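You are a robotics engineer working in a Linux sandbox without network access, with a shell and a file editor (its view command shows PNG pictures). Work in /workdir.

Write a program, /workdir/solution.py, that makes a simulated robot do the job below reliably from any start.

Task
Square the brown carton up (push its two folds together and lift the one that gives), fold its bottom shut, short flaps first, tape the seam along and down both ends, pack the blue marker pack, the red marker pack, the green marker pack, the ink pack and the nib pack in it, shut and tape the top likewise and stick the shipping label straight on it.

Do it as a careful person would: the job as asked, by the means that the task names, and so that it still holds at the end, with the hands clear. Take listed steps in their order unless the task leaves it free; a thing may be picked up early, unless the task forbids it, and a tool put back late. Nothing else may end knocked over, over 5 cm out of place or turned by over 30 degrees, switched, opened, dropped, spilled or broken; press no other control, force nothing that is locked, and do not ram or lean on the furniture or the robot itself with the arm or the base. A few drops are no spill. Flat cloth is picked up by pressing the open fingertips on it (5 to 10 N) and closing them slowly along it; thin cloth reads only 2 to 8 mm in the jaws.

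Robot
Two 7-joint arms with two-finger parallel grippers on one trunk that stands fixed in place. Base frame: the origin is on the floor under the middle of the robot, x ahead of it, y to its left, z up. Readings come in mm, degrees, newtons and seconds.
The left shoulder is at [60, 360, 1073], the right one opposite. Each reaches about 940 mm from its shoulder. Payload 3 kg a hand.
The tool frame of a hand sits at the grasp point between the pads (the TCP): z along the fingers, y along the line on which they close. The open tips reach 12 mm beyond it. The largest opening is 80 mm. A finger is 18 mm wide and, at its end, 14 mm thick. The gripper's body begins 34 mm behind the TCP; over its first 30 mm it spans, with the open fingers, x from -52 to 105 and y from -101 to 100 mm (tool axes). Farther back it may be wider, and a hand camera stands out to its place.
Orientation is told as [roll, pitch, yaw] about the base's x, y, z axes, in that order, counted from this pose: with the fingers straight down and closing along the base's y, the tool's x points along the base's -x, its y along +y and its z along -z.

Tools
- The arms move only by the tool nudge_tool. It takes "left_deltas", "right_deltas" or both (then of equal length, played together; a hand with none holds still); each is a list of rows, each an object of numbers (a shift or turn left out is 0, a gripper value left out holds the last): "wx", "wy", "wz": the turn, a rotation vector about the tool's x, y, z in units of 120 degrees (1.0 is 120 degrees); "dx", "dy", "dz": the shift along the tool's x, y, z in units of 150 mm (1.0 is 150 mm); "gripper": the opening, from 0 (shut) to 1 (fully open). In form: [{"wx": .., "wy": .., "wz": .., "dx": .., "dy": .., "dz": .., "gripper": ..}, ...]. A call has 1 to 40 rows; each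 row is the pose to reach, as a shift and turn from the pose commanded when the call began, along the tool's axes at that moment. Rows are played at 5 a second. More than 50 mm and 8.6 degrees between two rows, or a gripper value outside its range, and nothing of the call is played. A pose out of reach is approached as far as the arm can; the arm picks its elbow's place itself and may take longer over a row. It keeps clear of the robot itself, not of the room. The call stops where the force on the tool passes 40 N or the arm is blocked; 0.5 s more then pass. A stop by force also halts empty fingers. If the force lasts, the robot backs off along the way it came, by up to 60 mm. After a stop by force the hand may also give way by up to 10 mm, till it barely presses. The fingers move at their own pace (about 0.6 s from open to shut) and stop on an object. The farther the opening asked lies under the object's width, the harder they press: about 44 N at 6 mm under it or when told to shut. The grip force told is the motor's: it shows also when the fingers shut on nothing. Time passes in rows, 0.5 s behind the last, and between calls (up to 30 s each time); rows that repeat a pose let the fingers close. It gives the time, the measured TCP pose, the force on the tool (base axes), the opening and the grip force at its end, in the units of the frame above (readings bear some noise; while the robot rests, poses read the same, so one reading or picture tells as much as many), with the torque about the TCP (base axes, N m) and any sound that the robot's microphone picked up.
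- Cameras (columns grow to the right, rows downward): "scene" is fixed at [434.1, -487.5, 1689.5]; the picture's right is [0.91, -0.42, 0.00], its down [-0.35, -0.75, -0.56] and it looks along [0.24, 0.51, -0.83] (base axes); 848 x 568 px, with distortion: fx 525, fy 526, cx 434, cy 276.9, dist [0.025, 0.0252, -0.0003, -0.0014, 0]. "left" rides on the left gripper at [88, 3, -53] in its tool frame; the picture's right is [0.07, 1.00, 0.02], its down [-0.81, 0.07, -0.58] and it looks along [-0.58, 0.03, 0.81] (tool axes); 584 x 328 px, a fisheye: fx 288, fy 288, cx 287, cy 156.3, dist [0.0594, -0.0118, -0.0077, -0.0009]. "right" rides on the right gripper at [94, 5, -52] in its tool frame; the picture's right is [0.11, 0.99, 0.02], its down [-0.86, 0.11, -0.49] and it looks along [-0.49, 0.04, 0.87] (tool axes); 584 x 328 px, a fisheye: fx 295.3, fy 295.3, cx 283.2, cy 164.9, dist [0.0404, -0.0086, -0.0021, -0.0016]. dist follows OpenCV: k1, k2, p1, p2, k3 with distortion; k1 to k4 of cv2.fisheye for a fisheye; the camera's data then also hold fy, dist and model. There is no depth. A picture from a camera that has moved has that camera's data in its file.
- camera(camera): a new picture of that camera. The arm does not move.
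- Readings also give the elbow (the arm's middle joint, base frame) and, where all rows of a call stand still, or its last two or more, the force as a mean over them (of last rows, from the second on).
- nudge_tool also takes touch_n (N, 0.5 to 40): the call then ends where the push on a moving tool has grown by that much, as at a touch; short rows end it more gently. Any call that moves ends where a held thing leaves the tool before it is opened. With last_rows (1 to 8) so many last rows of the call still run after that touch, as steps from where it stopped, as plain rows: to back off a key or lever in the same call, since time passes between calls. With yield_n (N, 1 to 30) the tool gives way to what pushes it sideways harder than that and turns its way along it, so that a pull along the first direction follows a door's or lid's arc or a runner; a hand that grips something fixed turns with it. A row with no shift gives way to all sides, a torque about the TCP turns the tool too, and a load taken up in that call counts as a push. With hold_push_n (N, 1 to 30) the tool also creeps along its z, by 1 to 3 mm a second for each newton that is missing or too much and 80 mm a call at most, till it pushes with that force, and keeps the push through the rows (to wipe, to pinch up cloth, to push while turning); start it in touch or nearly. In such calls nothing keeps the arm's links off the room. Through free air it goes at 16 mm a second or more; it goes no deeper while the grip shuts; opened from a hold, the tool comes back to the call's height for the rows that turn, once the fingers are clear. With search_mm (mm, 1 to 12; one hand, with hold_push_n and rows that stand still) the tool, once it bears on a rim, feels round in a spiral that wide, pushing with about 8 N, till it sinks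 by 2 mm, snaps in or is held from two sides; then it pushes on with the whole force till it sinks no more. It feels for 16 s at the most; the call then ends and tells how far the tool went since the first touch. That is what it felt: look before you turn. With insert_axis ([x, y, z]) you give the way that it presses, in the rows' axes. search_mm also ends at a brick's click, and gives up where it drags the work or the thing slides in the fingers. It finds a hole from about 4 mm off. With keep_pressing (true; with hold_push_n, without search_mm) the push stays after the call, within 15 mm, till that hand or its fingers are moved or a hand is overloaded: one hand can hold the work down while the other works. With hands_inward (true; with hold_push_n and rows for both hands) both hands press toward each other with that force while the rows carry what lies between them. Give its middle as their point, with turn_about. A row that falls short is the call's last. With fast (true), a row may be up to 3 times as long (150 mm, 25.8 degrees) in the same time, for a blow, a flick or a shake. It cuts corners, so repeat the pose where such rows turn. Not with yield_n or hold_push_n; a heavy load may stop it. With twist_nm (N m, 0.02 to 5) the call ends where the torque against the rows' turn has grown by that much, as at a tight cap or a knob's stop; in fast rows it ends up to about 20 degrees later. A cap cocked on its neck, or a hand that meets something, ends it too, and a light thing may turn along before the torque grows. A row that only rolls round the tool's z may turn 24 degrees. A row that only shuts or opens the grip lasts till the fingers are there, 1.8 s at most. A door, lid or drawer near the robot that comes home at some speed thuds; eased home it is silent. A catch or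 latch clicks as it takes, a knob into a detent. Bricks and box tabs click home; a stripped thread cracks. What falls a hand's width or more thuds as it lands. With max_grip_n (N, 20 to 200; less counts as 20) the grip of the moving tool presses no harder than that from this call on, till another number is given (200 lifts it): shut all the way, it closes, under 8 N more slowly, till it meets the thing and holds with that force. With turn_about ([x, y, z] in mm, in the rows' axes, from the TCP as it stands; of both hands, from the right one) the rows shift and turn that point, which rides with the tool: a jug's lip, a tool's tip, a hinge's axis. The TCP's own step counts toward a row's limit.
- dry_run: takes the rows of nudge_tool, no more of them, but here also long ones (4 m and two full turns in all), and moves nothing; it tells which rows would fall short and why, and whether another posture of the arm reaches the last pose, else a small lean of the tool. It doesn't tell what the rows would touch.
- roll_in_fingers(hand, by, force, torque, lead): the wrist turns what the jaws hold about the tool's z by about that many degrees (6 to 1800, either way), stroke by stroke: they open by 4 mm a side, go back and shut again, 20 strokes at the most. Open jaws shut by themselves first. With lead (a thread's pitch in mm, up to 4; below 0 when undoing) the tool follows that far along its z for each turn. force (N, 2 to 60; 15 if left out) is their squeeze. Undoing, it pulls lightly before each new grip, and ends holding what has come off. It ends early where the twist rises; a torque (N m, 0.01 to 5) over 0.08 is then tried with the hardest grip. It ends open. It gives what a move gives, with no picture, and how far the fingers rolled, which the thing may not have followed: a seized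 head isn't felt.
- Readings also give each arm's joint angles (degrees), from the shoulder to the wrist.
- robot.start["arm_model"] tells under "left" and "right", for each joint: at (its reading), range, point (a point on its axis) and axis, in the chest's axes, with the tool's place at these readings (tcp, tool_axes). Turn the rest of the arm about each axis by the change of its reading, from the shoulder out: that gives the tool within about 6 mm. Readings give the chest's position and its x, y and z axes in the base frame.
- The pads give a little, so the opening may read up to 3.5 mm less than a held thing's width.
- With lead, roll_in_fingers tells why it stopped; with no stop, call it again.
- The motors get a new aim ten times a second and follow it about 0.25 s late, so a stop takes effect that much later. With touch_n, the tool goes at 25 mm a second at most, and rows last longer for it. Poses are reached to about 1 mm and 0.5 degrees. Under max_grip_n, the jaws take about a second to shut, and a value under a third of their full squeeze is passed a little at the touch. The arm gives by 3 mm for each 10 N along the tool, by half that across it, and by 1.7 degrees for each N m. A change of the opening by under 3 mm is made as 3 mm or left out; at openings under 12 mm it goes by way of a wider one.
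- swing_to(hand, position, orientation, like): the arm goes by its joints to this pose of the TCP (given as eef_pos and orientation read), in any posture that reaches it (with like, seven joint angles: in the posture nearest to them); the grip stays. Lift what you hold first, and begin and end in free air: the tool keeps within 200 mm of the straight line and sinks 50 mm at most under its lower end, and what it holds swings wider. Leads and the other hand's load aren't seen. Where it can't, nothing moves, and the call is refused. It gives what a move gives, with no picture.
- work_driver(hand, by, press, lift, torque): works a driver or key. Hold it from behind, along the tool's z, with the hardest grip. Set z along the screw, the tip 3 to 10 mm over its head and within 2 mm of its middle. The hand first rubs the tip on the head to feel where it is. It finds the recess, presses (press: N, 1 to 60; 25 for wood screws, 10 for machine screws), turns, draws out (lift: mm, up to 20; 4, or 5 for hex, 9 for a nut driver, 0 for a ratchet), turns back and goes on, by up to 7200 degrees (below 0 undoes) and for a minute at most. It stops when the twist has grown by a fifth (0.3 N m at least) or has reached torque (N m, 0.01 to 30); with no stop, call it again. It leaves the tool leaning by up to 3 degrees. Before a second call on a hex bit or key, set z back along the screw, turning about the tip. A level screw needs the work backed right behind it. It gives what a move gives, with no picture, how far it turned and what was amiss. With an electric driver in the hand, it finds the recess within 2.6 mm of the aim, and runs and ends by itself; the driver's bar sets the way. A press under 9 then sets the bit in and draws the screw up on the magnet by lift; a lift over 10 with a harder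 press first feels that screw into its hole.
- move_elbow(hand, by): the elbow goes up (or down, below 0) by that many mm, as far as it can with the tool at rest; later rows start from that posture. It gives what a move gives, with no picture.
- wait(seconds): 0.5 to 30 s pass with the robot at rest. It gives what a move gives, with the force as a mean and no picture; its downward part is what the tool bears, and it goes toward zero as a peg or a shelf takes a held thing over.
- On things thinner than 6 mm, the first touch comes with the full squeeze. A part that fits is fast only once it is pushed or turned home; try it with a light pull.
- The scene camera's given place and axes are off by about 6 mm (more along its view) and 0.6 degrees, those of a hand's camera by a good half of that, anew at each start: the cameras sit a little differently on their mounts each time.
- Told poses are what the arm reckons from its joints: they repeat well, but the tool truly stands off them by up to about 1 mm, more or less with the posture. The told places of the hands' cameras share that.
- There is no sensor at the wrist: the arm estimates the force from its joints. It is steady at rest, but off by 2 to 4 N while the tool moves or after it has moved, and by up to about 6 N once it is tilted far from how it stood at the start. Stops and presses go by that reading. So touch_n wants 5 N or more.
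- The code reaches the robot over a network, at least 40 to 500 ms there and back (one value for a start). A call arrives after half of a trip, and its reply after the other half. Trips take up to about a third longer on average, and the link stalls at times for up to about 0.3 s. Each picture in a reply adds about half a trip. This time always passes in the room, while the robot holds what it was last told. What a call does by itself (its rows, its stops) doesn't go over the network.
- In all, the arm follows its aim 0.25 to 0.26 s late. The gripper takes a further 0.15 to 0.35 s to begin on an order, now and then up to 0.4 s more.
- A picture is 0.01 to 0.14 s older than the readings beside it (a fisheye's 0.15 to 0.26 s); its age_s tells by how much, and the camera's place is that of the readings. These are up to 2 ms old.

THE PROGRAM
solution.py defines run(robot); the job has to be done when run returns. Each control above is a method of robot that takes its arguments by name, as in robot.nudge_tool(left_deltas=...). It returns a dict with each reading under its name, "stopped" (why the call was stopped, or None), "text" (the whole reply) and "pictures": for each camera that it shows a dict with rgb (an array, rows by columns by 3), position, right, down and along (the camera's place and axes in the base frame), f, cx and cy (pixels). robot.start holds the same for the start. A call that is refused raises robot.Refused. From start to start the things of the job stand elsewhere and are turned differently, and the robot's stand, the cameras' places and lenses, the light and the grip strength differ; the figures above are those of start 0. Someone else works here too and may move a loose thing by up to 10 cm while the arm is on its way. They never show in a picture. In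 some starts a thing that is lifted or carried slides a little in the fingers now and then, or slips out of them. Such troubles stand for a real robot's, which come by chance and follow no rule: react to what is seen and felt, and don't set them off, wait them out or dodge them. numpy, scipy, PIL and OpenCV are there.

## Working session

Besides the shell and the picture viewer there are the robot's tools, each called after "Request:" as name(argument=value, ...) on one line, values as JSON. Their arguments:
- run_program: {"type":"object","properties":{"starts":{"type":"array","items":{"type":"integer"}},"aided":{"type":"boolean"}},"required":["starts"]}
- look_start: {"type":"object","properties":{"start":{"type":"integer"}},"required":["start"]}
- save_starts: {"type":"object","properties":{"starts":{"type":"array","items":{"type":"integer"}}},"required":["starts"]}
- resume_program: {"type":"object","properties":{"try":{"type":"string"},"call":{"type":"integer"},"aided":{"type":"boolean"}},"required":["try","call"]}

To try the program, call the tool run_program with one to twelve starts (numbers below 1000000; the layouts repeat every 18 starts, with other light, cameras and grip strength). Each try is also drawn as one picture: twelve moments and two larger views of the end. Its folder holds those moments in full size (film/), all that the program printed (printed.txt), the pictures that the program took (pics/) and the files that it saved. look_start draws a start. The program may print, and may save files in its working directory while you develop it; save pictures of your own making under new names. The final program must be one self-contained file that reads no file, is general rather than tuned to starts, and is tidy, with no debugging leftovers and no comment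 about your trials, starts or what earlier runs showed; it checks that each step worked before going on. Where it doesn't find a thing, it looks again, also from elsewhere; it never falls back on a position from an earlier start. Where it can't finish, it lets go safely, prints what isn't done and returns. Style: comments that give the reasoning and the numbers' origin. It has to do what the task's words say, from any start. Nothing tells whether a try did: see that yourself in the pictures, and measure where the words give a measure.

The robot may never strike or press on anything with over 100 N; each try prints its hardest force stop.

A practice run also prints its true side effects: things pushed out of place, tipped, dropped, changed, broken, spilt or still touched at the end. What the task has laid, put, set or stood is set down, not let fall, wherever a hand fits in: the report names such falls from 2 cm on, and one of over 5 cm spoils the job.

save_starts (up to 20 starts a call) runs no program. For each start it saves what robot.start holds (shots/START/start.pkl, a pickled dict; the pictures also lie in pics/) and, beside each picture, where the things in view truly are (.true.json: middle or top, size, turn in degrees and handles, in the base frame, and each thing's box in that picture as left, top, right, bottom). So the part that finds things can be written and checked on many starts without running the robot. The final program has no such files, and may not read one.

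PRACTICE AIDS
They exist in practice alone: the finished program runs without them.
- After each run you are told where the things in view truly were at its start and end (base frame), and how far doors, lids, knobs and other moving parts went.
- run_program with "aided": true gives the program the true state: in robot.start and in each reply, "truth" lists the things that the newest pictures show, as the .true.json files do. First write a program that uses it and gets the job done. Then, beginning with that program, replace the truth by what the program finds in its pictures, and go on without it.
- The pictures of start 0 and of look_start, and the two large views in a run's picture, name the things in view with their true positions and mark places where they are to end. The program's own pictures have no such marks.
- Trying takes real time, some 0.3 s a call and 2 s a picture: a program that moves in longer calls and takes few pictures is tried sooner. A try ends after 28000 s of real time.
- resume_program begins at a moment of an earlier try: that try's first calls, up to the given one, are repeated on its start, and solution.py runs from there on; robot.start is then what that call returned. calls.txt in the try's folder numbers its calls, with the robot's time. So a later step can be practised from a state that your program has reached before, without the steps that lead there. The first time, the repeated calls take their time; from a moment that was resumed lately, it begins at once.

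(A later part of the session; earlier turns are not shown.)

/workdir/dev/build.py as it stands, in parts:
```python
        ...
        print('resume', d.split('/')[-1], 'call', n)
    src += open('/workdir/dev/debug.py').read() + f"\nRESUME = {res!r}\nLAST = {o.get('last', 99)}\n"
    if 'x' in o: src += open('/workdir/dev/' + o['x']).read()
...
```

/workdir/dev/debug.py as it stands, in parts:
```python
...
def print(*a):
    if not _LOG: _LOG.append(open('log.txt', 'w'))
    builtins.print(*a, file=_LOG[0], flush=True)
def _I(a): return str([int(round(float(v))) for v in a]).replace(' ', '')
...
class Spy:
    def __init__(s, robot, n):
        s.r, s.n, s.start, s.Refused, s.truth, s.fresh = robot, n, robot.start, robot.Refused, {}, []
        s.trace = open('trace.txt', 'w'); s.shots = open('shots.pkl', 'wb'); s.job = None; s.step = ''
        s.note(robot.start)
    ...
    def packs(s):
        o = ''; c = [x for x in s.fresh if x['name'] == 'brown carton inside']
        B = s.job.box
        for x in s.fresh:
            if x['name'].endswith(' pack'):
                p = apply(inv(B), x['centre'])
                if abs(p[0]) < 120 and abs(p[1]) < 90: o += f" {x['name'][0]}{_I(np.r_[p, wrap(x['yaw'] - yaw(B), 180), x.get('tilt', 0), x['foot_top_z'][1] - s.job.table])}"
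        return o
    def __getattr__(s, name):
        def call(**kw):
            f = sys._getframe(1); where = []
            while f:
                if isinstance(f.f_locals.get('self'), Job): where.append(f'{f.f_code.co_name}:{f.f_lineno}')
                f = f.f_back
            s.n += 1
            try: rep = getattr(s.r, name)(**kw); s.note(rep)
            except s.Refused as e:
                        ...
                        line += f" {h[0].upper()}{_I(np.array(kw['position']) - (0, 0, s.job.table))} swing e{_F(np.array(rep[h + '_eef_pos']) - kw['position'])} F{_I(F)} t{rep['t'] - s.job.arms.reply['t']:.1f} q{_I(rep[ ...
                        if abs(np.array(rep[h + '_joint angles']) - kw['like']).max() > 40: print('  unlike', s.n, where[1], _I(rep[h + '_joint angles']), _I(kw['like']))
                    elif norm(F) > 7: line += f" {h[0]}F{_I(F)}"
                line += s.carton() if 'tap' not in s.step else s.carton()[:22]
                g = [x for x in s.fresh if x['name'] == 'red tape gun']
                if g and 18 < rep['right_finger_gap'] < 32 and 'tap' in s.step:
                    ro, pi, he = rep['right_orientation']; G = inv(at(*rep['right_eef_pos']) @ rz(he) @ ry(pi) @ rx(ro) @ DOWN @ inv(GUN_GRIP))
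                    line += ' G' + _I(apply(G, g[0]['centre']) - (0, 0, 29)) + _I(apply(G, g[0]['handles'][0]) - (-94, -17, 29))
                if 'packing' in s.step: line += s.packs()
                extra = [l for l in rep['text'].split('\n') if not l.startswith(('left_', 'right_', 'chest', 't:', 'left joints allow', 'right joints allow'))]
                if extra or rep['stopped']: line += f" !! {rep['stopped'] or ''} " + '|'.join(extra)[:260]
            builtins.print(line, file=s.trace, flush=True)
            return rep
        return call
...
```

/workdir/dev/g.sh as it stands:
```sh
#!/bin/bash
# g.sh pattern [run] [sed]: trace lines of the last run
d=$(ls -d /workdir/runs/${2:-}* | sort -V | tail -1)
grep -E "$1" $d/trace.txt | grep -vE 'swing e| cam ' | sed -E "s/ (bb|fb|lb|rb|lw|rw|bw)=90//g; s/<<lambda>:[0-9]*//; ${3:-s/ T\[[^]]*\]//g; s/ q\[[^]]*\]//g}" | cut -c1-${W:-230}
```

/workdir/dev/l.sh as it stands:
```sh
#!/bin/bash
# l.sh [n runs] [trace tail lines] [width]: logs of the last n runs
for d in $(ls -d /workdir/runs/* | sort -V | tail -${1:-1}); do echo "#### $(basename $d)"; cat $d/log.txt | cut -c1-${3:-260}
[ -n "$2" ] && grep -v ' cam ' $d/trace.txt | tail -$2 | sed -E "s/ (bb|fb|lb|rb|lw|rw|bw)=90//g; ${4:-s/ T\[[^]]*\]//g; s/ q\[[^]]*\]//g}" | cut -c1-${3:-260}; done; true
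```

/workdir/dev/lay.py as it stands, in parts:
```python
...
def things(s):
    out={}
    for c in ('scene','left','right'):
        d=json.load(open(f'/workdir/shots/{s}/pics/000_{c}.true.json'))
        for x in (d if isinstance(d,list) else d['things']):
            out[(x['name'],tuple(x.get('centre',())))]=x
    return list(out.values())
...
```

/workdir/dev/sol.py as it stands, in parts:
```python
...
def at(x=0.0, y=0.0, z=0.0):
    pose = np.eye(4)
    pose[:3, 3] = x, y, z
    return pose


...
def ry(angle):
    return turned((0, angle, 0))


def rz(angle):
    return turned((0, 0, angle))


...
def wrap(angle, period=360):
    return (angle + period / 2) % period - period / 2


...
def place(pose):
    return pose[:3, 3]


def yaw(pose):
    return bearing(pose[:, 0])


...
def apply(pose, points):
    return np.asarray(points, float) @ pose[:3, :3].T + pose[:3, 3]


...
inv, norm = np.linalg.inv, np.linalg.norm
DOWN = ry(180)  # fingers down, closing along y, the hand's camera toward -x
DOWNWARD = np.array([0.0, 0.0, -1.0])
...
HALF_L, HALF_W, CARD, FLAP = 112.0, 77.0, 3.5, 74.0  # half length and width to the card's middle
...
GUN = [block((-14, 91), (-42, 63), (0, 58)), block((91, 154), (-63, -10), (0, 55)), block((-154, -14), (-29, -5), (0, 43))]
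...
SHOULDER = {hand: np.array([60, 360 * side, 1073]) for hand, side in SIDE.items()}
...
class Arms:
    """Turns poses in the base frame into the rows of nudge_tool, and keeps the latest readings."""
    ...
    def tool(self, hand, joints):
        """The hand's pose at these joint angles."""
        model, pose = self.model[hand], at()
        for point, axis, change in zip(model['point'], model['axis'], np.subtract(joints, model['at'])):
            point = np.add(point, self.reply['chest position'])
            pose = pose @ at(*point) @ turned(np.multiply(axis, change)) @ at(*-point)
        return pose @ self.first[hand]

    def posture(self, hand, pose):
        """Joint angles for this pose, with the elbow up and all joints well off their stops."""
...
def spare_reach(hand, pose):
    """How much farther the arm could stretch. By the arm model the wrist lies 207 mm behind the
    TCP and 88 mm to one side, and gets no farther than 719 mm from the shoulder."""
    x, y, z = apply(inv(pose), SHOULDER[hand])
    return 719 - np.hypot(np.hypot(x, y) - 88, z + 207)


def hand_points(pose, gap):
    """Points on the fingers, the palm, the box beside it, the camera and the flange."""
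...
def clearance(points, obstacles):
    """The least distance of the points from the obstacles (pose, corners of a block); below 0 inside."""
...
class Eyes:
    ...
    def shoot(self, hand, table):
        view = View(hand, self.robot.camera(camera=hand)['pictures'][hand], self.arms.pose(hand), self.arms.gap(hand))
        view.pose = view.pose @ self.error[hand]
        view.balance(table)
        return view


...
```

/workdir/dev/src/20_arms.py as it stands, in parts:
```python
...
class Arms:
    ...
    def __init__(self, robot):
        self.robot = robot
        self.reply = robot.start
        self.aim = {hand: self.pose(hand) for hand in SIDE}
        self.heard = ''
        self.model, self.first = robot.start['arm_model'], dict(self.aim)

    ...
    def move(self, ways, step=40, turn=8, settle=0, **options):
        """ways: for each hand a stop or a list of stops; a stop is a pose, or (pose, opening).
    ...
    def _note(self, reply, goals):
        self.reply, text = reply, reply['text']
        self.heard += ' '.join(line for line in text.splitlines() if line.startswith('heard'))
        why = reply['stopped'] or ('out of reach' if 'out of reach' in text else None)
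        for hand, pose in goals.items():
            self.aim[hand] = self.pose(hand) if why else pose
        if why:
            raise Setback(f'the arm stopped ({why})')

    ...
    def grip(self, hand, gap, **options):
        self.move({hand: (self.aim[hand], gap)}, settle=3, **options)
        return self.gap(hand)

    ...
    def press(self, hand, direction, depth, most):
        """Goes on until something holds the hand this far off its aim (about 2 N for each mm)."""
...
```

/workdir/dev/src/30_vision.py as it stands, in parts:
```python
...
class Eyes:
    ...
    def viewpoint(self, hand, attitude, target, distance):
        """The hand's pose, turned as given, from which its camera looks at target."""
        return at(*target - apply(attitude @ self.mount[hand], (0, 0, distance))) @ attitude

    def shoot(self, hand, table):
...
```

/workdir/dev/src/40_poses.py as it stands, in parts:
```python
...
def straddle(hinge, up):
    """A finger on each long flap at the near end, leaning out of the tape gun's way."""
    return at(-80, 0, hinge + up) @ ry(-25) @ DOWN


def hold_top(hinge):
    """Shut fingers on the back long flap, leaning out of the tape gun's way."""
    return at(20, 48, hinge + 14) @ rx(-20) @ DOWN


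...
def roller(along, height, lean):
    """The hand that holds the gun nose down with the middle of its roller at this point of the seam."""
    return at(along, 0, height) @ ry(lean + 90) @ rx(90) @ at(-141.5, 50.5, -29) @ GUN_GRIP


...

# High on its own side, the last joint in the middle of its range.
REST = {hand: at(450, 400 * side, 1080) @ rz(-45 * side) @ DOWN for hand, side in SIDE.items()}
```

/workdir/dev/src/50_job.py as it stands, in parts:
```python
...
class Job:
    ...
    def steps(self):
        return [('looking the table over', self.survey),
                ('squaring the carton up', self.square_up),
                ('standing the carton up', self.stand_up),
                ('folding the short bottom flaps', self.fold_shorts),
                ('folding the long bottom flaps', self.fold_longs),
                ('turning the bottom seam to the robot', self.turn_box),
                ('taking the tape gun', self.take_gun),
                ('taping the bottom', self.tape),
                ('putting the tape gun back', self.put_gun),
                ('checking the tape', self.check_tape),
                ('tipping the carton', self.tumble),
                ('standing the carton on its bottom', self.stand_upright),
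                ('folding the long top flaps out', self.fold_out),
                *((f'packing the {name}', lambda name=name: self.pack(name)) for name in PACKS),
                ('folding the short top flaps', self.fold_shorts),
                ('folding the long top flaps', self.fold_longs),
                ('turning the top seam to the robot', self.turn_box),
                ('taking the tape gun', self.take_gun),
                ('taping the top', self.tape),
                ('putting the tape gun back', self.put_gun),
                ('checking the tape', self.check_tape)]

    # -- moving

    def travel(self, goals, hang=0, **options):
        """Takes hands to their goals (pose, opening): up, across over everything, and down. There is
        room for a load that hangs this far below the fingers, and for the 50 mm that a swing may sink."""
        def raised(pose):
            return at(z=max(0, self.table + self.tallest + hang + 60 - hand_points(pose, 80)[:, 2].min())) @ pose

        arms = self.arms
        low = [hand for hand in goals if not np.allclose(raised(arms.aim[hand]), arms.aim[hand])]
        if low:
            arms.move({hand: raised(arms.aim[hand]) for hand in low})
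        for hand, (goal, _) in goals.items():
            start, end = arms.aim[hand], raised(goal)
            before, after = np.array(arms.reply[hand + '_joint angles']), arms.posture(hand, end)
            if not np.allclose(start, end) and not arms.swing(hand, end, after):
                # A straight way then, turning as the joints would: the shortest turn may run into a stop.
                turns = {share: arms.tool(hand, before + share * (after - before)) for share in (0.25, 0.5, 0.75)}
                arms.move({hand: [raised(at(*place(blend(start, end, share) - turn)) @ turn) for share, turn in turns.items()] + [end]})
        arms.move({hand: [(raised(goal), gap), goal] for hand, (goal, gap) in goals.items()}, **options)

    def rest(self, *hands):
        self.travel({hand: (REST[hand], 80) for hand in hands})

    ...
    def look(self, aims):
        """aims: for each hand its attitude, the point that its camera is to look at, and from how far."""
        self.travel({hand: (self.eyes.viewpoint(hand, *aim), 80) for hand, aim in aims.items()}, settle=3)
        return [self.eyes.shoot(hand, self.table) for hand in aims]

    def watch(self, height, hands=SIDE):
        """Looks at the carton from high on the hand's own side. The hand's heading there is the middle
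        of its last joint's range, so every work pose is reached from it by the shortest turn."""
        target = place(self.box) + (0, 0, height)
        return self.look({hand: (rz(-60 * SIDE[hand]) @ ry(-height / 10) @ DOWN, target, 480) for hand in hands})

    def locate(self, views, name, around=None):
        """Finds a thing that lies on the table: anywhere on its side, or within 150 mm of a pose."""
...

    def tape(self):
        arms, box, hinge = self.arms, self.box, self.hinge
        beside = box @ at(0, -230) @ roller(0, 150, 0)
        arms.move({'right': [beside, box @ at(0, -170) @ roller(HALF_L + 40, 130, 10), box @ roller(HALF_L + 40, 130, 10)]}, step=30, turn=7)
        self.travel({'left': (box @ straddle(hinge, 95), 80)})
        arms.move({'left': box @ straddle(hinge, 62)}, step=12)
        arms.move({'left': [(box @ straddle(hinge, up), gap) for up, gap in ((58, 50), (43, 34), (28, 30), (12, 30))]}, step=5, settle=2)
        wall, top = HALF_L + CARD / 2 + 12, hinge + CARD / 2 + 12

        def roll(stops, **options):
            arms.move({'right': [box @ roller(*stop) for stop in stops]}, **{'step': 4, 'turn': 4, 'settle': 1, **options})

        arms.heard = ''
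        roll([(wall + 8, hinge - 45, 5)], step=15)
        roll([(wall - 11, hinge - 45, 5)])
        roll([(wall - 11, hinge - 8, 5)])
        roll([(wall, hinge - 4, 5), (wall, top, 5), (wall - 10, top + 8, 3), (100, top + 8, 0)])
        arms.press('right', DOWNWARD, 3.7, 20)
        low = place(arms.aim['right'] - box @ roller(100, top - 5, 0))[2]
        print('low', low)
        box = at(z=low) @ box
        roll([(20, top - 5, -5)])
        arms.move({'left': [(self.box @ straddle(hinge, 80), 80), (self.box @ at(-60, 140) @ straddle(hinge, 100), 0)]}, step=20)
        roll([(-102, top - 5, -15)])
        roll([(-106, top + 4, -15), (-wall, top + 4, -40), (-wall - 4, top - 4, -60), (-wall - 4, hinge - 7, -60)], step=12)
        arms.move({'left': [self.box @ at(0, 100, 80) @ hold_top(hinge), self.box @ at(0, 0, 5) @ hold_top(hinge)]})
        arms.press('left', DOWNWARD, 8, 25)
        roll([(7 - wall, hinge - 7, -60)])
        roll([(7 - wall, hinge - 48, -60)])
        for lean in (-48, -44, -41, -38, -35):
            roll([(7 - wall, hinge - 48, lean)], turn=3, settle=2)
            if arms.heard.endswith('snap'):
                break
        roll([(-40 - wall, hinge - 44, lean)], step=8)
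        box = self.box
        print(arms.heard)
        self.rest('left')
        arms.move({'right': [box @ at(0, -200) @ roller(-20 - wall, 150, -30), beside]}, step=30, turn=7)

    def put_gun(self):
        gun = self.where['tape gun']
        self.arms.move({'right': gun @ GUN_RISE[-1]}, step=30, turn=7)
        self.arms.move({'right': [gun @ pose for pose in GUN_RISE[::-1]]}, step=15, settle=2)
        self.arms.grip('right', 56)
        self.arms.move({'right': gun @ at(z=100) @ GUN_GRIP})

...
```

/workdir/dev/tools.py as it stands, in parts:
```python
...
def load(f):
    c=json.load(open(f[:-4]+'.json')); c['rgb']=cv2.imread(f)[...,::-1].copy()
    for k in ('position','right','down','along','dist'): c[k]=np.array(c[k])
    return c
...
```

```bash
cd /workdir && python3 - <<'E'
import json,glob
for s in range(18):
    f=glob.glob(f'shots/{s}/pics/*scene.true.json')[0]
    t=json.load(open(f)); t=t['things'] if isinstance(t,dict) else t
    for x in t:
        if 'label' in x['name']: print(s,x['name'],[round(v) for v in x['centre']],x['yaw'],x.get('size'),x.get('foot_top_z'))
E
cat dev/pics.py dev/off.py
```

```text
0 shipping label [788, -369, 817] -114.0 [76.0, 114.0, 0.0] [816.0, 817.0]
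1 shipping label [806, -481, 813] -89.0 [76.0, 114.0, 0.0] [812.0, 814.0]
2 shipping label [828, -337, 807] -87.0 [76.0, 114.0, 0.0] [806.0, 807.0]
3 shipping label [790, -374, 807] -77.0 [76.0, 114.0, 0.0] [807.0, 808.0]
4 shipping label [764, -461, 815] -95.0 [76.0, 114.0, 0.0] [814.0, 816.0]
4 label feeder [789, -463, 777] -95.0 [120.0, 118.0, 75.0] [740.0, 815.0]
5 shipping label [695, -436, 822] -65.0 [76.0, 114.0, 0.0] [821.0, 823.0]
6 shipping label [869, -442, 819] -85.0 [76.0, 114.0, 0.0] [818.0, 820.0]
7 shipping label [726, -420, 819] -119.0 [76.0, 114.0, 0.0] [819.0, 820.0]
8 shipping label [859, -283, 814] -84.0 [76.0, 114.0, 0.0] [813.0, 815.0]
9 shipping label [777, -445, 825] -103.0 [76.0, 114.0, 0.0] [824.0, 826.0]
10 shipping label [754, -399, 806] -61.0 [76.0, 114.0, 0.0] [805.0, 806.0]
11 shipping label [829, -339, 811] -86.0 [76.0, 114.0, 0.0] [810.0, 811.0]
12 shipping label [772, -358, 819] -113.0 [76.0, 114.0, 0.0] [819.0, 820.0]
13 shipping label [762, -413, 807] -93.0 [76.0, 114.0, 0.0] [806.0, 807.0]
14 shipping label [789, -407, 807] -91.0 [76.0, 114.0, 0.0] [806.0, 808.0]
15 shipping label [733, -499, 810] -97.0 [76.0, 114.0, 0.0] [809.0, 810.0]
16 shipping label [793, -410, 819] -92.0 [76.0, 114.0, 0.0] [818.0, 819.0]
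17 shipping label [732, -498, 816] -97.0 [76.0, 114.0, 0.0] [816.0, 817.0]
"""pics.py run first last cols scale"""
from off import *
r,a,b,c,s=sys.argv[1:6]
S=shots(r)[int(a):(int(b) or None)]
ims=[]
for x in S:
    im=cv2.imdecode(x['pic']['png'],1)[::-1,::-1,::-1]; im=cv2.resize(im,None,fx=float(s),fy=float(s),interpolation=cv2.INTER_CUBIC)
    cv2.putText(im,f"{x['n']} {x['hand']}",(4,14),0,.5,(0,255,255)); ims.append(im)
out(ims,int(c))
"""offline helpers: views of a run"""
import sys; sys.path.insert(0,'/workdir/dev')
from sol import *
import pickle, glob, json, time
from tools import hcat, vcat
np.set_printoptions(precision=1, suppress=True, linewidth=200)
def rundir(r): return glob.glob(f'/workdir/runs/{int(r):03d}_*')[0]
def shots(r):
    out=[]
    with open(rundir(r)+'/shots.pkl','rb') as f:
        while True:
            try: out.append(pickle.load(f))
            except EOFError: return out
def state(r,i=None):
    fs=sorted(glob.glob(rundir(r)+'/state*.pkl'),key=lambda f:int(f.split('state')[-1][:-4]))
    return pickle.load(open(fs[-1] if i is None else rundir(r)+f'/state{i}.pkl','rb'))[1]
def mkview(s,st,table=None,raw=False):
    p=dict(s['pic']); p['rgb']=cv2.imdecode(p['png'],1); h=s['hand']
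    v=View(h,p,camera_pose(p)@inv(st['eyes']['mount'][h]),s['gap'])
    if not raw: v.pose=v.pose@st['eyes']['error'][h]
    v.balance(table or st['job']['table']); v.s=s
    return v
def show(v,parts=(),col=(0,255,255),s=1):
    im=np.clip(v.rgb[...,::-1]*70,0,255).astype(np.uint8); im=cv2.resize(im,None,fx=s,fy=s,interpolation=cv2.INTER_CUBIC if s>1 else cv2.INTER_AREA)
    for p in parts:
        q=apply(inv(v.pose),p); h=cv2.convexHull((q[:,:2]/q[:,2:]).astype(np.float32),returnPoints=False)[:,0]
        P=np.vstack([np.linspace(p[a],p[b],12) for a,b in zip(h,np.roll(h,-1))])
        cv2.polylines(im,[np.round(((v.pixels(P)+.5)*s-.5)*16).astype(np.int32)],True,col,1,cv2.LINE_AA,4)
    return im
def ev(v,c,s=1): return cv2.resize(cv2.cvtColor(((v.evidence(c)+1)*127).astype(np.uint8),cv2.COLOR_GRAY2BGR),None,fx=s,fy=s,interpolation=cv2.INTER_AREA)
def out(ims,cols): cv2.imwrite('/workdir/tmp/m.png',vcat([hcat(ims[i:i+cols]) for i in range(0,len(ims),cols)]))
class FakeRobot:
    start=pickle.load(open('/workdir/shots/6/start.pkl','rb'))
```

```bash
cd /workdir && ls runs/071*/film; cat runs/071*/printed.txt | head; cat dev/lay.py; python3 -c "
from PIL import Image
im=Image.open('runs/071_start42/film.png');print(im.size)"
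```

```text
00_867s.png
01_867s.png
02_914s.png
03_914s.png
04_914s.png
05_963s.png
06_963s.png
07_1018s.png
08_1018s.png
09_1018s.png
10_1050s.png
11_1050s.png
from tools import *
def things(s):
    out={}
    for c in ('scene','left','right'):
        d=json.load(open(f'/workdir/shots/{s}/pics/000_{c}.true.json'))
        for x in (d if isinstance(d,list) else d['things']):
            out[(x['name'],tuple(x.get('centre',())))]=x
    return list(out.values())
if __name__=='__main__':
  ims=[]
  for s in range(18):
    T=things(s); z=min(x['foot_top_z'][0] for x in T if 'foot_top_z' in x)
    c=load(f'/workdir/shots/{s}/pics/000_scene.png')
    sc=.42
    im=ortho(c,(0,0,z),(0,-1,0),(-1,0,0),(-620,660),(-1130,-430),sc,0)
    px=lambda p:(int((620-p[1])*sc),int((1130-p[0])*sc))
    for x in T:
        if 'size' in x and 'centre' in x:
            R=rot('z',x['yaw']); a,b=x['size'][0]/2,x['size'][1]/2
            P=[V(*x['centre'])+R@V(i*a,j*b,0) for i,j in((1,1),(1,-1),(-1,-1),(-1,1))]
            if x['name']=='brown carton': P=[V(*x['centre'])+R@V(i,j*125.5,0) for i,j in((260,1),(260,-1),(-110,-1),(-110,1))]
            cv2.polylines(im,[np.array([px(p) for p in P])],True,(0,255,255),1)
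    for y in(360,-360): cv2.circle(im,px((60,y)),int(785*sc),(255,128,0),1)
    cv2.drawMarker(im,px((650,0)),(0,0,255),0,8)
    cv2.putText(im,str(s),(5,20),0,.7,(0,0,255),2); ims.append(im)
  cv2.imwrite('/workdir/tmp/m.png',vcat([hcat(ims[i:i+3]) for i in range(0,18,3)]))
(1280, 1000)
```

View /workdir/runs/071_start42/film.png

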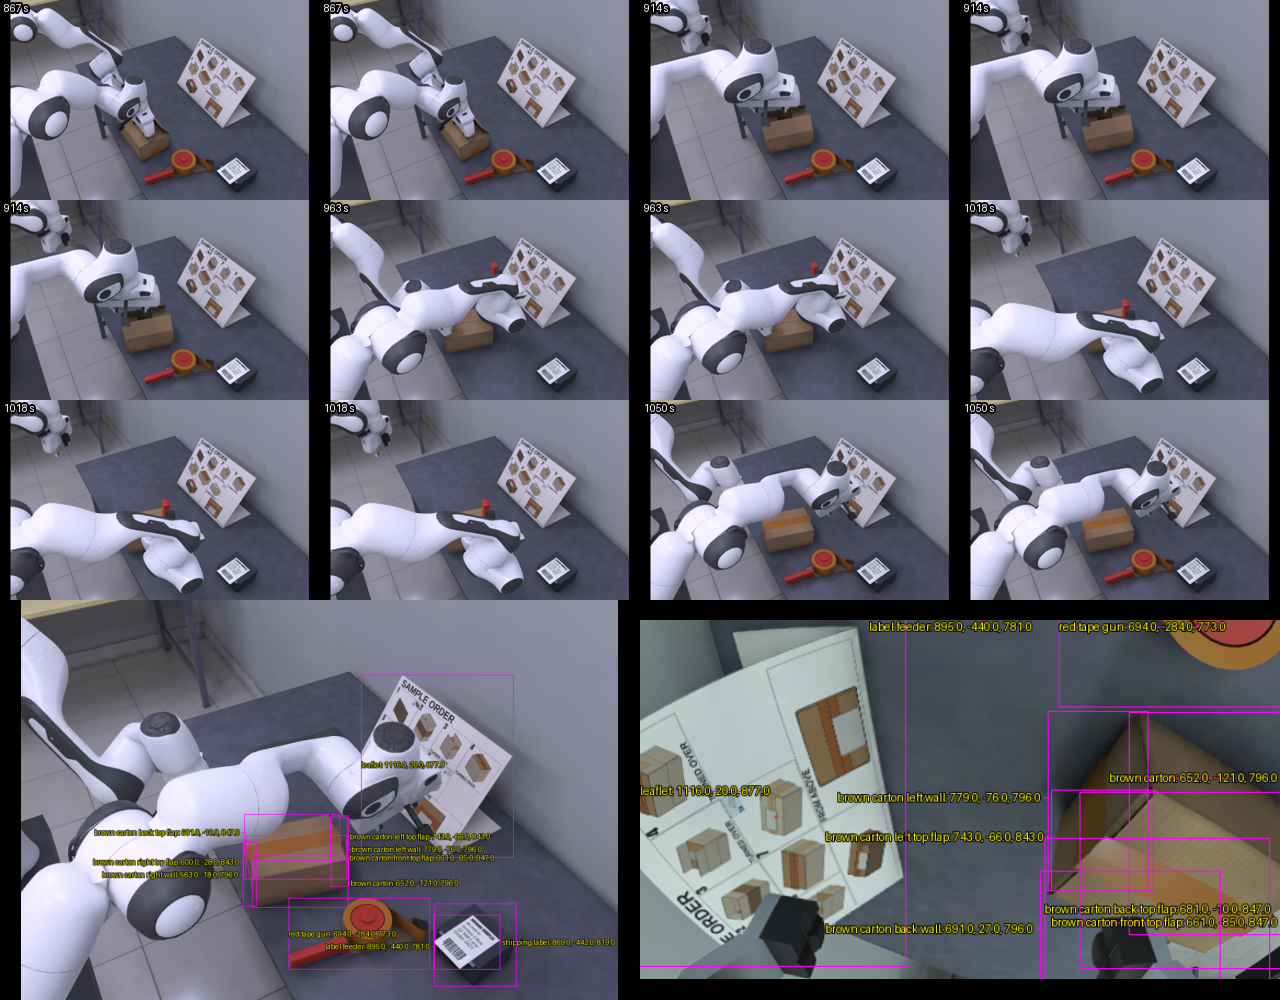

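```bash
cd /workdir/dev && cat > t5.py <<'E'
from off import *
from lay import things
A=Arms(FakeRobot)
def LP(pitch,side=0): return at(-57+14,0,17)@rz(side)@ry(-pitch)@rz(90)@DOWN
for s in range(18):
    T={x['name']:x for x in things(s)}
    l=T['shipping label']; g=T['red tape gun']; z=g['foot_top_z'][0]
    L=at(*l['centre'])@rz(l['yaw']+90); G=at(*g['centre'][:2],z)@rz(g['yaw'])
    o=f"{s} L{np.round(place(L)[:2])} {yaw(L):.0f} G{np.round(place(G)[:2])} {yaw(G):.0f}: "
    for pitch in (55,45):
        P=L@LP(pitch)
        c=min(clearance(hand_points(P@at(z=-b),40),[(G,p) for p in GUN]) for b in (0,20,45))
        q=A.posture('right',P)
        o+=f" | {c:.0f} r{spare_reach('right',P):.0f} q{np.round(q).astype(int)} e{norm(place(A.tool('right',q)-P)):.0f}"
    print(o)
B=at(670,-47,744)@rz(-15)
for x,y in ((670,-47),(600,60),(620,130),(600,-100)):
  B=at(x,y,744)@rz(-15)
  for pitch in (55,45):
    for up in (110,0):
        P=B@at(0,-36,108+up)@LP(pitch); q=A.posture('right',P); print(x,y,pitch,up,np.round(q),norm(place(A.tool('right',q)-P)))
E
python3 t5.py
```

```text
Traceback (most recent call last):
  File "/workdir/dev/t5.py", line 7, in <module>
    l=T['shipping label']; g=T['red tape gun']; z=g['foot_top_z'][0]
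                             ~^^^^^^^^^^^^^^^^
KeyError: 'red tape gun'
```

```bash
cd /workdir/dev && sed -i "s/    l=T\['shipping label'\]/    if 'red tape gun' not in T: print(s,'no gun'); continue\n    l=T['shipping label']/" t5.py && python3 t5.py
```

```text
0 no gun
1 L[ 806. -481.] 1 G[ 746. -336.] 27:  | 39 r189 q[ -68   74   60   98 -148   18   -6] e0 | 46 r189 q[-24  46  11 111 -19 -21 -90] e0
2 no gun
3 L[ 790. -374.] 13 G[ 787. -216.] 36:  | 51 r211 q[ -66   78   63  103 -148   17  -16] e0 | 57 r211 q[-24  46  18 116 -20 -23 -98] e0
4 L[ 764. -461.] -5 G[ 710. -317.] 1:  | 65 r231 q[ -71   66   61  112 -154   29    9] e0 | 70 r233 q[-13  41   4 122  -4 -28 -92] e0
5 no gun
6 no gun
7 no gun
8 L[ 859. -283.] 6 G[ 772. -168.] 19:  | 53 r145 q[  5  54   0 101  -1 -30 -89] e0 | 57 r146 q[  5  50  -1 101  -4 -16 -86] e0
9 L[ 777. -445.] -13 G[ 739. -280.] 22:  | 30 r225 q[ -40   42   33  109 -151   25   45] e0 | 38 r226 q[  6  41 -11 121   5 -25 -82] e0
10 L[ 754. -399.] 29 G[ 782. -206.] 2:  | 163 r234 q[ -60   63   44  117  -47  -18 -114] e0 | 159 r229 q[ -56   55   43  119  -33  -10 -120] e0
11 L[ 829. -339.] 4 G[ 719. -207.] 5:  | 65 r175 q[ -46   63   50   97 -151   21   16] e0 | 71 r177 q[ -1  47   2 109  -6 -21 -88] e0
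12 L[ 772. -358.] -23 G[ 711. -194.] 6:  | 42 r230 q[   3   35   -1  110 -128   26   57] e0 | 52 r226 q[ 39  47 -31 118  33 -17 -77] e0
13 L[ 762. -413.] -3 G[ 732. -240.] 41:  | 23 r234 q[ -64   62   58  113 -156   30   17] e0 | 25 r237 q[ -6  41   1 123  -2 -29 -90] e0
14 L[ 789. -407.] -1 G[ 715. -269.] 10:  | 62 r210 q[ -62   66   58  107 -154   27   11] e0 | 68 r212 q[ -8  44   3 118  -4 -26 -91] e0
15 L[ 733. -499.] -7 G[ 667. -356.] 0:  | 60 r251 q[ -79   69   63  116 -157   30    7] e0 | 66 r254 q[-21  40   8 127  -4 -31 -95] e0
16 L[ 793. -410.] -2 G[ 702. -265.] 3:  | 67 r210 q[ -59   61   55  106 -153   25   16] e0 | 72 r212 q[ -6  42   1 118  -5 -25 -88] e0
17 L[ 732. -498.] -7 G[ 668. -348.] 6:  | 64 r254 q[ -79   68   63  117 -156   30    7] e0 | 70 r257 q[-21  39   7 127  -5 -30 -95] e0
670 -47 55 110 [ 32.  14.   1. 123. -91.  37.  33.] 0.0017104786548589371
670 -47 55 0 [  33.   27.   -0.  120. -103.   38.   49.] 0.0018884372472090661
670 -47 45 110 [ 30.  13.   0. 123. -75.  31.  18.] 0.0016330060037048413
670 -47 45 0 [ 31.  26.  -1. 119. -91.  30.  36.] 0.0021891253983649973
600 60 55 110 [ 45.  16.   3. 120. -81.  48.  33.] 0.0011010769955029458
600 60 55 0 [ 47.  29.   1. 117. -90.  47.  47.] 0.0012950967478588184
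600 60 45 110 [ 43.  15.   2. 119. -68.  42.  21.] 0.0010781940174775016
600 60 45 0 [ 44.  27.   0. 117. -79.  38.  36.] 0.0013959761274479337
620 130 55 110 [ 50.  25.   1. 106. -75.  51.  28.] 0.000876632189589889
620 130 55 0 [ 52.  37.  -2. 103. -81.  48.  39.] 0.0010695449503054966
620 130 45 110 [ 48.  25.   1. 105. -62.  47.  17.] 0.0008329601377618759
620 130 45 0 [ 49.  36.  -1. 103. -70.  41.  29.] 0.0011046328663037786
600 -100 55 110 [ 29.   1.   2. 139. -97.  37.  39.] 0.002028473439232712
600 -100 55 0 [  31.   17.    2.  136. -111.   41.   58.] 0.002215376213002413
600 -100 45 110 [ 27.   1.   2. 139. -82.  29.  24.] 0.0020004574016747653
600 -100 45 0 [  27.   16.    1.  134. -101.   30.   47.] 0.0024172736368725284
```

```bash
cd /workdir && grep -n "def run" -A60 runs/040_start4/solution.py | tail -42 | cut -c1-220
```

```text
240:def run(robot):
241-    b = Bot(robot)
242-    G=rot('z',1); O=V(710,-317,740); nose=V(145,-50,0); N=O+G@nose
243-    b.go(right=[gp(V(450,-20,960),UP),gp(V(560,-300,960),UP),gp(V(680,-330,900),UP)],left=[(V(500,250,1050),None)]*2+[(V(550,250,1050),rpy())]); gun(b,'up')
244-    b.go(right=gp(N+V(-160,0,100),G@rot('y',55),nose),hold=3); gun(b,'lift')
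245-    b.go(right=gp(N+V(-112,0,3),G@rot('y',45),nose),step=10,hold=3); gun(b,'nose')
246-    b.go(right=[gp(N+V(-2.5*a,0,a/15),G@rot('y',a),nose) for a in range(45,-1,-5)],hold=3); gun(b,'tilt')
247-    b.grip('right',60); gun(b,'open')
248-    b.go(right=(b.cmd['right'][0]+V(0,0,150),None)); print(b.truth['red tape gun'])
249-    Q=rot('z',-5); E=V(764,-461,815.5)+Q@V(-57,0,0)
250-    R=Q@rot('y',-55)@rpy(0,0,90)
251-    P=E+Q@V(6,0,0)
252-    b.go(right=[(V(600,-440,1000),rpy(0,0,90),40),(P+Q@V(-45,0,60),R),(P+Q@V(-45,0,12),R)]); lab(b,'pre')
253-    b.go(right=(P+V(0,0,12),R),step=5,hold=2); lab(b,'in')
254-    b.grip('right',0); lab(b,'grip'); b.cam('right')
255-    b.go(right=(P+V(0,0,110),R),step=6,hold=2); lab(b,f'up')
256-    R=rot('y',-55)@rpy(0,0,90)
257-    b.go(right=[(V(650,-400,1030),R),(V(560,-17,1030),R)],left=[look(b,'left',(590,200,1010),(590,-17,920))]*2); lab(b,'over'); b.cam('left')
258-    for x,z in ((550,1005),(545,985),(540,965),(535,945),(535,937)):
259-        b.go(right=(V(x,-17,z),R),step=4,hold=2); lab(b,f'{z}'); b.cam('left')
260-    b.grip('right',12); lab(b,'open'); b.cam('left')
261-    b.go(right=(V(500,-17,945),R),step=3,hold=2); lab(b,'back'); b.cam('left')
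```

```bash
cd /workdir && grep -il label runs/04[1-6]*/*.txt; grep -i label runs/04[1-6]*/log.txt | cut -c1-250 | head; cat runs/040_start4/calls.txt | tail -5 | cut -c1-200
```

```text
195 475.4 s camera
196 477.3 s nudge_tool
197 477.5 s camera
198 481.1 s nudge_tool
199 481.2 s camera
```

```bash
cd /workdir && python3 - <<'E'
import re
p='dev/src/50_job.py'; s=open(p).read()
a=s.index("    def tape(self):"); b=s.index("    def put_gun(self):")
s=s[:a]+'''    def tape(self):
        """Up the far end, along the seam and down the near end. Tape sticks where the roller bears
        on it with 5 N or more. The roller would catch on the carton's edges, so it rounds them in the air."""
        arms, box, hinge = self.arms, self.box, self.hinge
        wall, top = HALF_L + CARD / 2 + 12, hinge + CARD / 2 + 12  # the roller's middle where it just touches

        def roll(*stops, step=4):
            arms.move({'right': [box @ roller(*stop) for stop in stops]}, step=step, turn=4, settle=1)

        beside = box @ at(0, -230) @ roller(0, 150, 0)
        arms.move({'right': [beside, box @ at(0, -170) @ roller(wall + 14, 130, 10), box @ roller(wall + 14, 130, 10)]}, step=30, turn=7)
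        # The left hand shuts the long flaps and holds the carton until the tape does.
        self.travel({'left': (box @ straddle(hinge, 95), 80)})
        arms.move({'left': box @ straddle(hinge, 62)}, step=12)
        arms.move({'left': [(box @ straddle(hinge, up), gap) for up, gap in ((58, 50), (43, 34), (28, 30), (12, 30))]}, step=5, settle=2)
        roll((wall + 8, hinge - 45, 5), step=15)
        roll((wall - 11, hinge - 45, 5))
        roll((wall - 11, hinge - 8, 5))
        roll((wall, hinge - 4, 5), (wall, top, 5), (wall - 10, top + 8, 3), (100, top + 8, 0))
        arms.press('right', DOWNWARD, 3.7, 20)
        top = place(arms.aim['right'] - box @ roller(100, 0, 0))[2]
        roll((20, top, -5))
        arms.move({'left': [(box @ straddle(hinge, 80), 80), (box @ at(-60, 140) @ straddle(hinge, 100), 0)]}, step=20)
        roll((-102, top, -15))
        roll((-106, top + 9, -15), (-wall, top + 9, -40), (-wall - 4, top + 1, -60), (-wall - 4, top - 16, -60), step=12)
        arms.move({'left': [box @ at(0, 100, 80) @ hold_top(hinge), box @ at(z=5) @ hold_top(hinge)]})
        arms.press('left', DOWNWARD, 8, 25)
        roll((7 - wall, top - 16, -60))
        roll((7 - wall, top - 56, -60))
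        # Raising the handle brings the blade to the wall, and the tape parts with a snap.
        for lean in (-52, -47, -44, -41, -38, -35):
            roll((7 - wall, top - 50, lean))
            if 'snap' in arms.reply['text']:
                break
        roll((-40 - wall, top - 50, lean), step=8)
        self.rest('left')
        arms.move({'right': [box @ at(0, -200) @ roller(-20 - wall, 150, -30), beside]}, step=30, turn=7)

'''+s[b:]
s=s.replace("""                ('checking the tape', self.check_tape)]

    # -- moving""","""                ('checking the tape', self.check_tape),
                ('taking the label', self.take_label),
                ('laying the label', self.lay_label),
                ('pressing the label on', self.press_label)]

    # -- moving""")
s=s.replace("arms.posture(hand, end)","arms.posture(hand, goal)")
s=s.replace('''

def run(robot):''','''
    # -- labelling

    def label_place(self):
        """Along the middle of one long flap, as the leaflet shows it."""
        return self.box @ at(0, -34, self.hinge + CARD / 2)

    def take_label(self):
        views = [view for heading in (0, 90) for view in self.look({'right': (rz(heading) @ DOWN, place(self.where['label']), 320)})]
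        label = self.where['label'] = self.locate(views, 'label')
        self.travel({'right': (label @ at(-35) @ LABEL_PINCH, 40)})
        self.arms.move({'right': label @ LABEL_PINCH}, step=5, settle=1)
        self.arms.grip('right', 0)
        self.arms.move({'right': label @ at(z=100) @ LABEL_PINCH}, step=6, settle=2)
        self.eyes.shoot('right', self.table)

    def lay_label(self):
        """The hanging end lands first; the hand draws back as it comes down, so that the label lies stretched."""
        arms, goal = self.arms, self.label_place()
        self.rest('left')
        self.travel({'right': (goal @ at(18, 0, 85) @ LABEL_PINCH, None)}, hang=40)
        self.watch(self.hinge, ['left']); self.eyes.shoot('right', self.table)
        arms.move({'right': [goal @ at(ahead, 0, up) @ LABEL_PINCH for ahead, up in ((15, 68), (10, 48), (5, 28), (0, 8), (0, 2))]}, step=4, settle=1)
        self.eyes.shoot('left', self.table); self.eyes.shoot('right', self.table)
        arms.grip('right', 8)
        arms.move({'right': arms.aim['right'] @ at(z=-30)}, step=3)

    def press_label(self):
        arms, goal = self.arms, self.label_place()
        self.watch(self.hinge)
        self.travel({'right': (goal @ at(38, 0, 20) @ DOWN, 30)})
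        for along in (38, 0, -38):
            arms.move({'right': [goal @ at(along, 0, 25) @ DOWN, goal @ at(along, 0, 12) @ DOWN]}, step=8, settle=2)
            arms.press('right', DOWNWARD, 5, 20)
            arms.move({'right': goal @ at(along, 0, 25) @ DOWN})
        self.watch(self.hinge)


def run(robot):''')
open(p,'w').write(s)
p='dev/src/40_poses.py'; s=open(p).read()
s=s.replace('''# High on its own side''','''# The shutting fingers bend the label's free end up by 35 degrees; any flatter, the palm would meet the table.
LABEL_PINCH = at(-43, 0, 17) @ ry(-55) @ rz(90) @ DOWN

# High on its own side''')
open(p,'w').write(s)
p='dev/src/20_arms.py'; s=open(p).read()
s=s.replace("        self.heard = ''\n","").replace("        self.heard += ' '.join(line for line in text.splitlines() if line.startswith('heard'))\n","")
open(p,'w').write(s)
p='dev/debug.py'; s=open(p).read()
s=s.replace("                if 'packing' in s.step: line += s.packs()\n","""                if 'packing' in s.step: line += s.packs()
                if 'label' in s.step: line += s.label()
                s.heard += ''.join(w[0] for l in rep['text'].split('\\n') if l.startswith('heard') for w in l.split()[1:]) + ('|' if 'heard' in rep['text'] else '')
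""")
s=s.replace("s.job = None; s.step = ''","s.job = None; s.step = s.heard = ''")
s=s.replace("    def __getattr__(s, name):","""    def label(s):
        return ''.join(f" lab{_I(np.r_[apply(inv(s.job.box), x['centre']), wrap(x['yaw'] + 90 - yaw(s.job.box), 180), x.get('tilt', 0), np.array(x['foot_top_z']) - s.job.table])}" for x in s.fresh if x['name'] == 'shipping label')
    def __getattr__(s, name):""")
s=s.replace("            step()\n","            step()\n            if SPY.heard: print('  heard', SPY.heard); SPY.heard = ''\n")
open(p,'w').write(s)
E
python3 dev/build.py from=70:22
```

```text
resume 070_start42 call 409
```

Request:
resume_program(try="070_start42", call=409, aided=true)

```text
start 42: the program ran to its end; ended at 1055 s after 51 calls; force stops 0; side effects: none; picture: runs/072_start42/film.png
truly, at the start (base frame, mm): brown carton middle [697.0, 68.0, 746.0], turned -93.0 degrees; marker pack middle [612.0, 304.0, 755.0], turned -94.0 degrees; brown carton inside top [652.0, 70.0, 822.0], turned -93.0 degrees; marker pack middle [799.0, 295.0, 755.0], turned -76.0 degrees; marker pack middle [705.0, 258.0, 755.0], turned -105.0 degrees; ink pack middle [911.0, 237.0, 764.0], turned -113.0 degrees; nib pack middle [862.0, 393.0, 764.0], turned -84.0 degrees; shipping label middle [869.0, -442.0, 819.0], turned -85.0 degrees; brown carton right bottom flap middle [603.0, -113.0, 748.0], turned to -0.0 degrees (shut 90.0, open 0.0); brown carton back bottom flap middle [601.0, -78.0, 755.0], turned to 0.0 degrees (shut 90.0, open 0.0); brown carton right wall middle [688.0, -117.0, 748.0], turned to 2.0 degrees (shut 90.0, open 0.0); brown carton back wall middle [690.0, -82.0, 755.0], turned to 178.0 degrees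 (shut 90.0, open 0.0); red tape gun middle [691.0, -283.0, 773.0], turned -8.0 degrees; brown carton right top flap middle [773.0, -121.0, 748.0], turned to -0.0 degrees (shut 90.0, open 0.0); brown carton back top flap middle [779.0, -86.0, 755.0], turned to 0.0 degrees (shut 90.0, open 0.0); brown carton front bottom flap middle [608.0, 72.0, 746.0], turned to 0.0 degrees (shut 90.0, open 0.0)
truly, at the end (base frame, mm): brown carton middle [650.0, -121.0, 796.0], turned 165.0 degrees; shipping label middle [869.0, -442.0, 819.0], turned -85.0 degrees; brown carton right top flap middle [599.0, -28.0, 843.0], turned to 89.6 degrees (shut 90.0, open 0.0); brown carton right wall middle [562.0, -18.0, 796.0], turned to 89.9 degrees (shut 90.0, open 0.0); brown carton back top flap middle [680.0, -9.0, 847.0], turned to 89.2 degrees (shut 90.0, open 0.0); brown carton front top flap middle [660.0, -84.0, 848.0], turned to 89.1 degrees (shut 90.0, open 0.0); brown carton back wall middle [690.0, 28.0, 796.0], turned to 90.1 degrees (shut 90.0, open 0.0); brown carton left top flap middle [741.0, -66.0, 843.0], turned to 89.6 degrees (shut 90.0, open 0.0); label feeder middle [895.0, -440.0, 781.0], turned -85.0 degrees; brown carton left wall middle [778.0, -75.0, 796.0], turned to 89.9 degrees (shut 90.0, open 0.0); red tape gun middle [694.0, -284.0, 773.0], turned -9.0 degrees
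truly, parts that move: brown carton right bottom flap turns from 90 (shut) to 0 (open) degrees: -0 at the start, -0 to -0 on the way, -0 at the end; brown carton back bottom flap turns from 90 (shut) to 0 (open) degrees: 0 at the start, 0 to 0 on the way, 0 at the end; brown carton right wall turns from 90 (shut) to 0 (open) degrees: 2 at the start, 2 to 89.9 on the way, 89.9 at the end; brown carton back wall turns from 90 (shut) to 0 (open) degrees: 178 at the start, 90.1 to 178 on the way, 90.1 at the end; brown carton right top flap turns from 90 (shut) to 0 (open) degrees: -0 at the start, -0 to 89.6 on the way, 89.6 at the end; brown carton back top flap turns from 90 (shut) to 0 (open) degrees: 0 at the start, 0 to 89.2 on the way, 89.2 at the end; brown carton front bottom flap turns from 90 (shut) to 0 (open) degrees: 0 at the start, 0 to 90 on the way, 90 at the end; brown carton front top flap turns from 90 (shut) to 0 (open) degrees: 35.4 at the start, 35.4 to 89.2 on the way, 89.1 at the end
```

```bash
cd /workdir && dev/l.sh 1 4 330 's/ T\[[^]]*\]//g'; dev/g.sh 'roll:' | tail -12
```

```text
#### 072_start42
== 22 taping the top call=409 t=929 real=0 c=[650,-121,796],165,90 bt=35 fb=90 ft=35 lt=85 lw=90 rt=85 rw=90
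  heard r|rr|r|rrrr|rrrrrrr|r|r|s|
== 23 putting the tape gun back call=439 t=1015 real=113 c=[650,-121,796],165,90 bt=89 fb=90 ft=89 lt=90 lw=90 rt=90 rw=90
== 24 checking the tape call=443 t=1028 real=124 c=[650,-121,796],165,90 bt=89 fb=90 ft=89 lt=90 lw=90 rt=90 rw=90
  box: [669,-47,-15] moved [0,-1,0] [97,94] err [-0.6,-0.3,2.6,0.1] bt=89 bw ft=89 lt rt rw 
bare 0
== 25 taking the label call=454 t=1045 real=135 c=[650,-121,796],165,90 bt=89 ft=89 lt=90 lw=90 rt=90 rw=90
  REFUSED 459 swing_to ['travel:722', 'look:745', 'take_label:1189'] it found no way there; nothing moved
FAILED 459 Setback('the arm stopped (out of reach)') 
455 travel:718<look:745 R[840,-201,267] e[0.2,-0.0,0.4] F[-1,-1,0] g80.1 q[8,40,3,73,10,50,-87] c=[650,-121,796],165,90 bt=89 ft=89 lt=90 rt=90 lab[295,-331,74,20,0,73,75]
456 travel:722<look:745 R[785,-420,299] swing e[-0.4,0.2,0.4] F[-2,-1,1] t2.9 q[-2,35,-4,73,2,73,-6] c=[650,-121,796],165,90 bt=89 ft=89 lt=90 rt=90 lab[295,-331,74,20,0,73,75]
457 travel:726<look:745 R[785,-420,299] e[-0.3,0.3,0.4] F[-2,-1,1] g80.1 q[-2,35,-4,73,2,73,-6] c=[650,-121,796],165,90 bt=89 ft=89 lt=90 rt=90 lab[295,-331,74,20,0,73,75]
459 travel:725<look:745 R[847,-521,299] e[-11.2,16.5,-0.7] F[-1,0,1] g80.1 q[-12,60,6,29,-5,90,-85] c=[650,-121,796],165,90 bt=89 ft=89 lt=90 rt=90 lab[295,-331,74,20,0,73,75] !!  right hand out of reach, approached as far as the arm can: row 11 (row 11: the arm is stretched; short by 10.0 mm and 7.0 degrees)
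```

```bash
cd /workdir && python3 - <<'E'
p='dev/src/30_vision.py'; s=open(p).read()
s=s.replace('''        """The hand's pose, turned as given, from which its camera looks at target."""
        return at(*target - apply(attitude @ self.mount[hand], (0, 0, distance))) @ attitude
''','''        """The hand's pose, turned as given, from which its camera looks at target; drawn in if out of reach."""
        pose = at(*target - apply(attitude @ self.mount[hand], (0, 0, distance))) @ attitude
        while spare_reach(hand, pose) < 20:
            pose = at(*(SHOULDER[hand] - place(pose)) / 100) @ pose
        return pose
''')
open(p,'w').write(s)
E
python3 dev/build.py from=72:25
```

```text
resume 072_start42 call 454
```

Request:
resume_program(try="072_start42", call=454, aided=true)

```text
start 42: the program ran to its end; ended at 1145 s after 53 calls; force stops 0; side effects: none; picture: runs/073_start42/film.png
truly, at the start (base frame, mm): brown carton middle [697.0, 68.0, 746.0], turned -93.0 degrees; marker pack middle [612.0, 304.0, 755.0], turned -94.0 degrees; brown carton inside top [652.0, 70.0, 822.0], turned -93.0 degrees; marker pack middle [799.0, 295.0, 755.0], turned -76.0 degrees; marker pack middle [705.0, 258.0, 755.0], turned -105.0 degrees; ink pack middle [911.0, 237.0, 764.0], turned -113.0 degrees; nib pack middle [862.0, 393.0, 764.0], turned -84.0 degrees; shipping label middle [869.0, -442.0, 819.0], turned -85.0 degrees; brown carton right bottom flap middle [603.0, -113.0, 748.0], turned to -0.0 degrees (shut 90.0, open 0.0); brown carton back bottom flap middle [601.0, -78.0, 755.0], turned to 0.0 degrees (shut 90.0, open 0.0); brown carton right wall middle [688.0, -117.0, 748.0], turned to 2.0 degrees (shut 90.0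, open 0.0); brown carton back wall middle [690.0, -82.0, 755.0], turned to 178.0 degrees (shut 90.0, open 0.0); red tape gun middle [691.0, -283.0, 773.0], turned -8.0 degrees; brown carton right top flap middle [773.0, -121.0, 748.0], turned to -0.0 degrees (shut 90.0, open 0.0); brown carton back top flap middle [779.0, -86.0, 755.0], turned to 0.0 degrees (shut 90.0, open 0.0); brown carton front bottom flap middle [608.0, 72.0, 746.0], turned to 0.0 degrees (shut 90.0, open 0.0)
truly, at the end (base frame, mm): brown carton middle [651.0, -121.0, 796.0], turned 165.0 degrees; shipping label middle [658.0, -78.0, 850.0], turned -104.0 degrees; brown carton right top flap middle [599.0, -28.0, 843.0], turned to 89.6 degrees (shut 90.0, open 0.0); brown carton front top flap middle [661.0, -84.0, 848.0], turned to 89.1 degrees (shut 90.0, open 0.0); brown carton back top flap middle [680.0, -9.0, 847.0], turned to 89.2 degrees (shut 90.0, open 0.0); brown carton right wall middle [562.0, -19.0, 796.0], turned to 89.9 degrees (shut 90.0, open 0.0); brown carton back wall middle [690.0, 27.0, 796.0], turned to 90.1 degrees (shut 90.0, open 0.0); brown carton left top flap middle [742.0, -65.0, 843.0], turned to 89.6 degrees (shut 90.0, open 0.0); red tape gun middle [694.0, -284.0, 773.0], turned -9.0 degrees
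truly, parts that move: brown carton right bottom flap turns from 90 (shut) to 0 (open) degrees: -0 at the start, -0 to -0 on the way, -0 at the end; brown carton back bottom flap turns from 90 (shut) to 0 (open) degrees: 0 at the start, 0 to 0 on the way, 0 at the end; brown carton right wall turns from 90 (shut) to 0 (open) degrees: 2 at the start, 2 to 89.9 on the way, 89.9 at the end; brown carton back wall turns from 90 (shut) to 0 (open) degrees: 178 at the start, 90.1 to 178 on the way, 90.1 at the end; brown carton right top flap turns from 90 (shut) to 0 (open) degrees: -0 at the start, -0 to 89.6 on the way, 89.6 at the end; brown carton back top flap turns from 90 (shut) to 0 (open) degrees: 0 at the start, 0 to 89.2 on the way, 89.2 at the end; brown carton front bottom flap turns from 90 (shut) to 0 (open) degrees: 0 at the start, 0 to 90 on the way, 90 at the end; brown carton front top flap turns from 90 (shut) to 0 (open) degrees: 35.4 at the start, 35.4 to 89.2 on the way, 89.1 at the end
```

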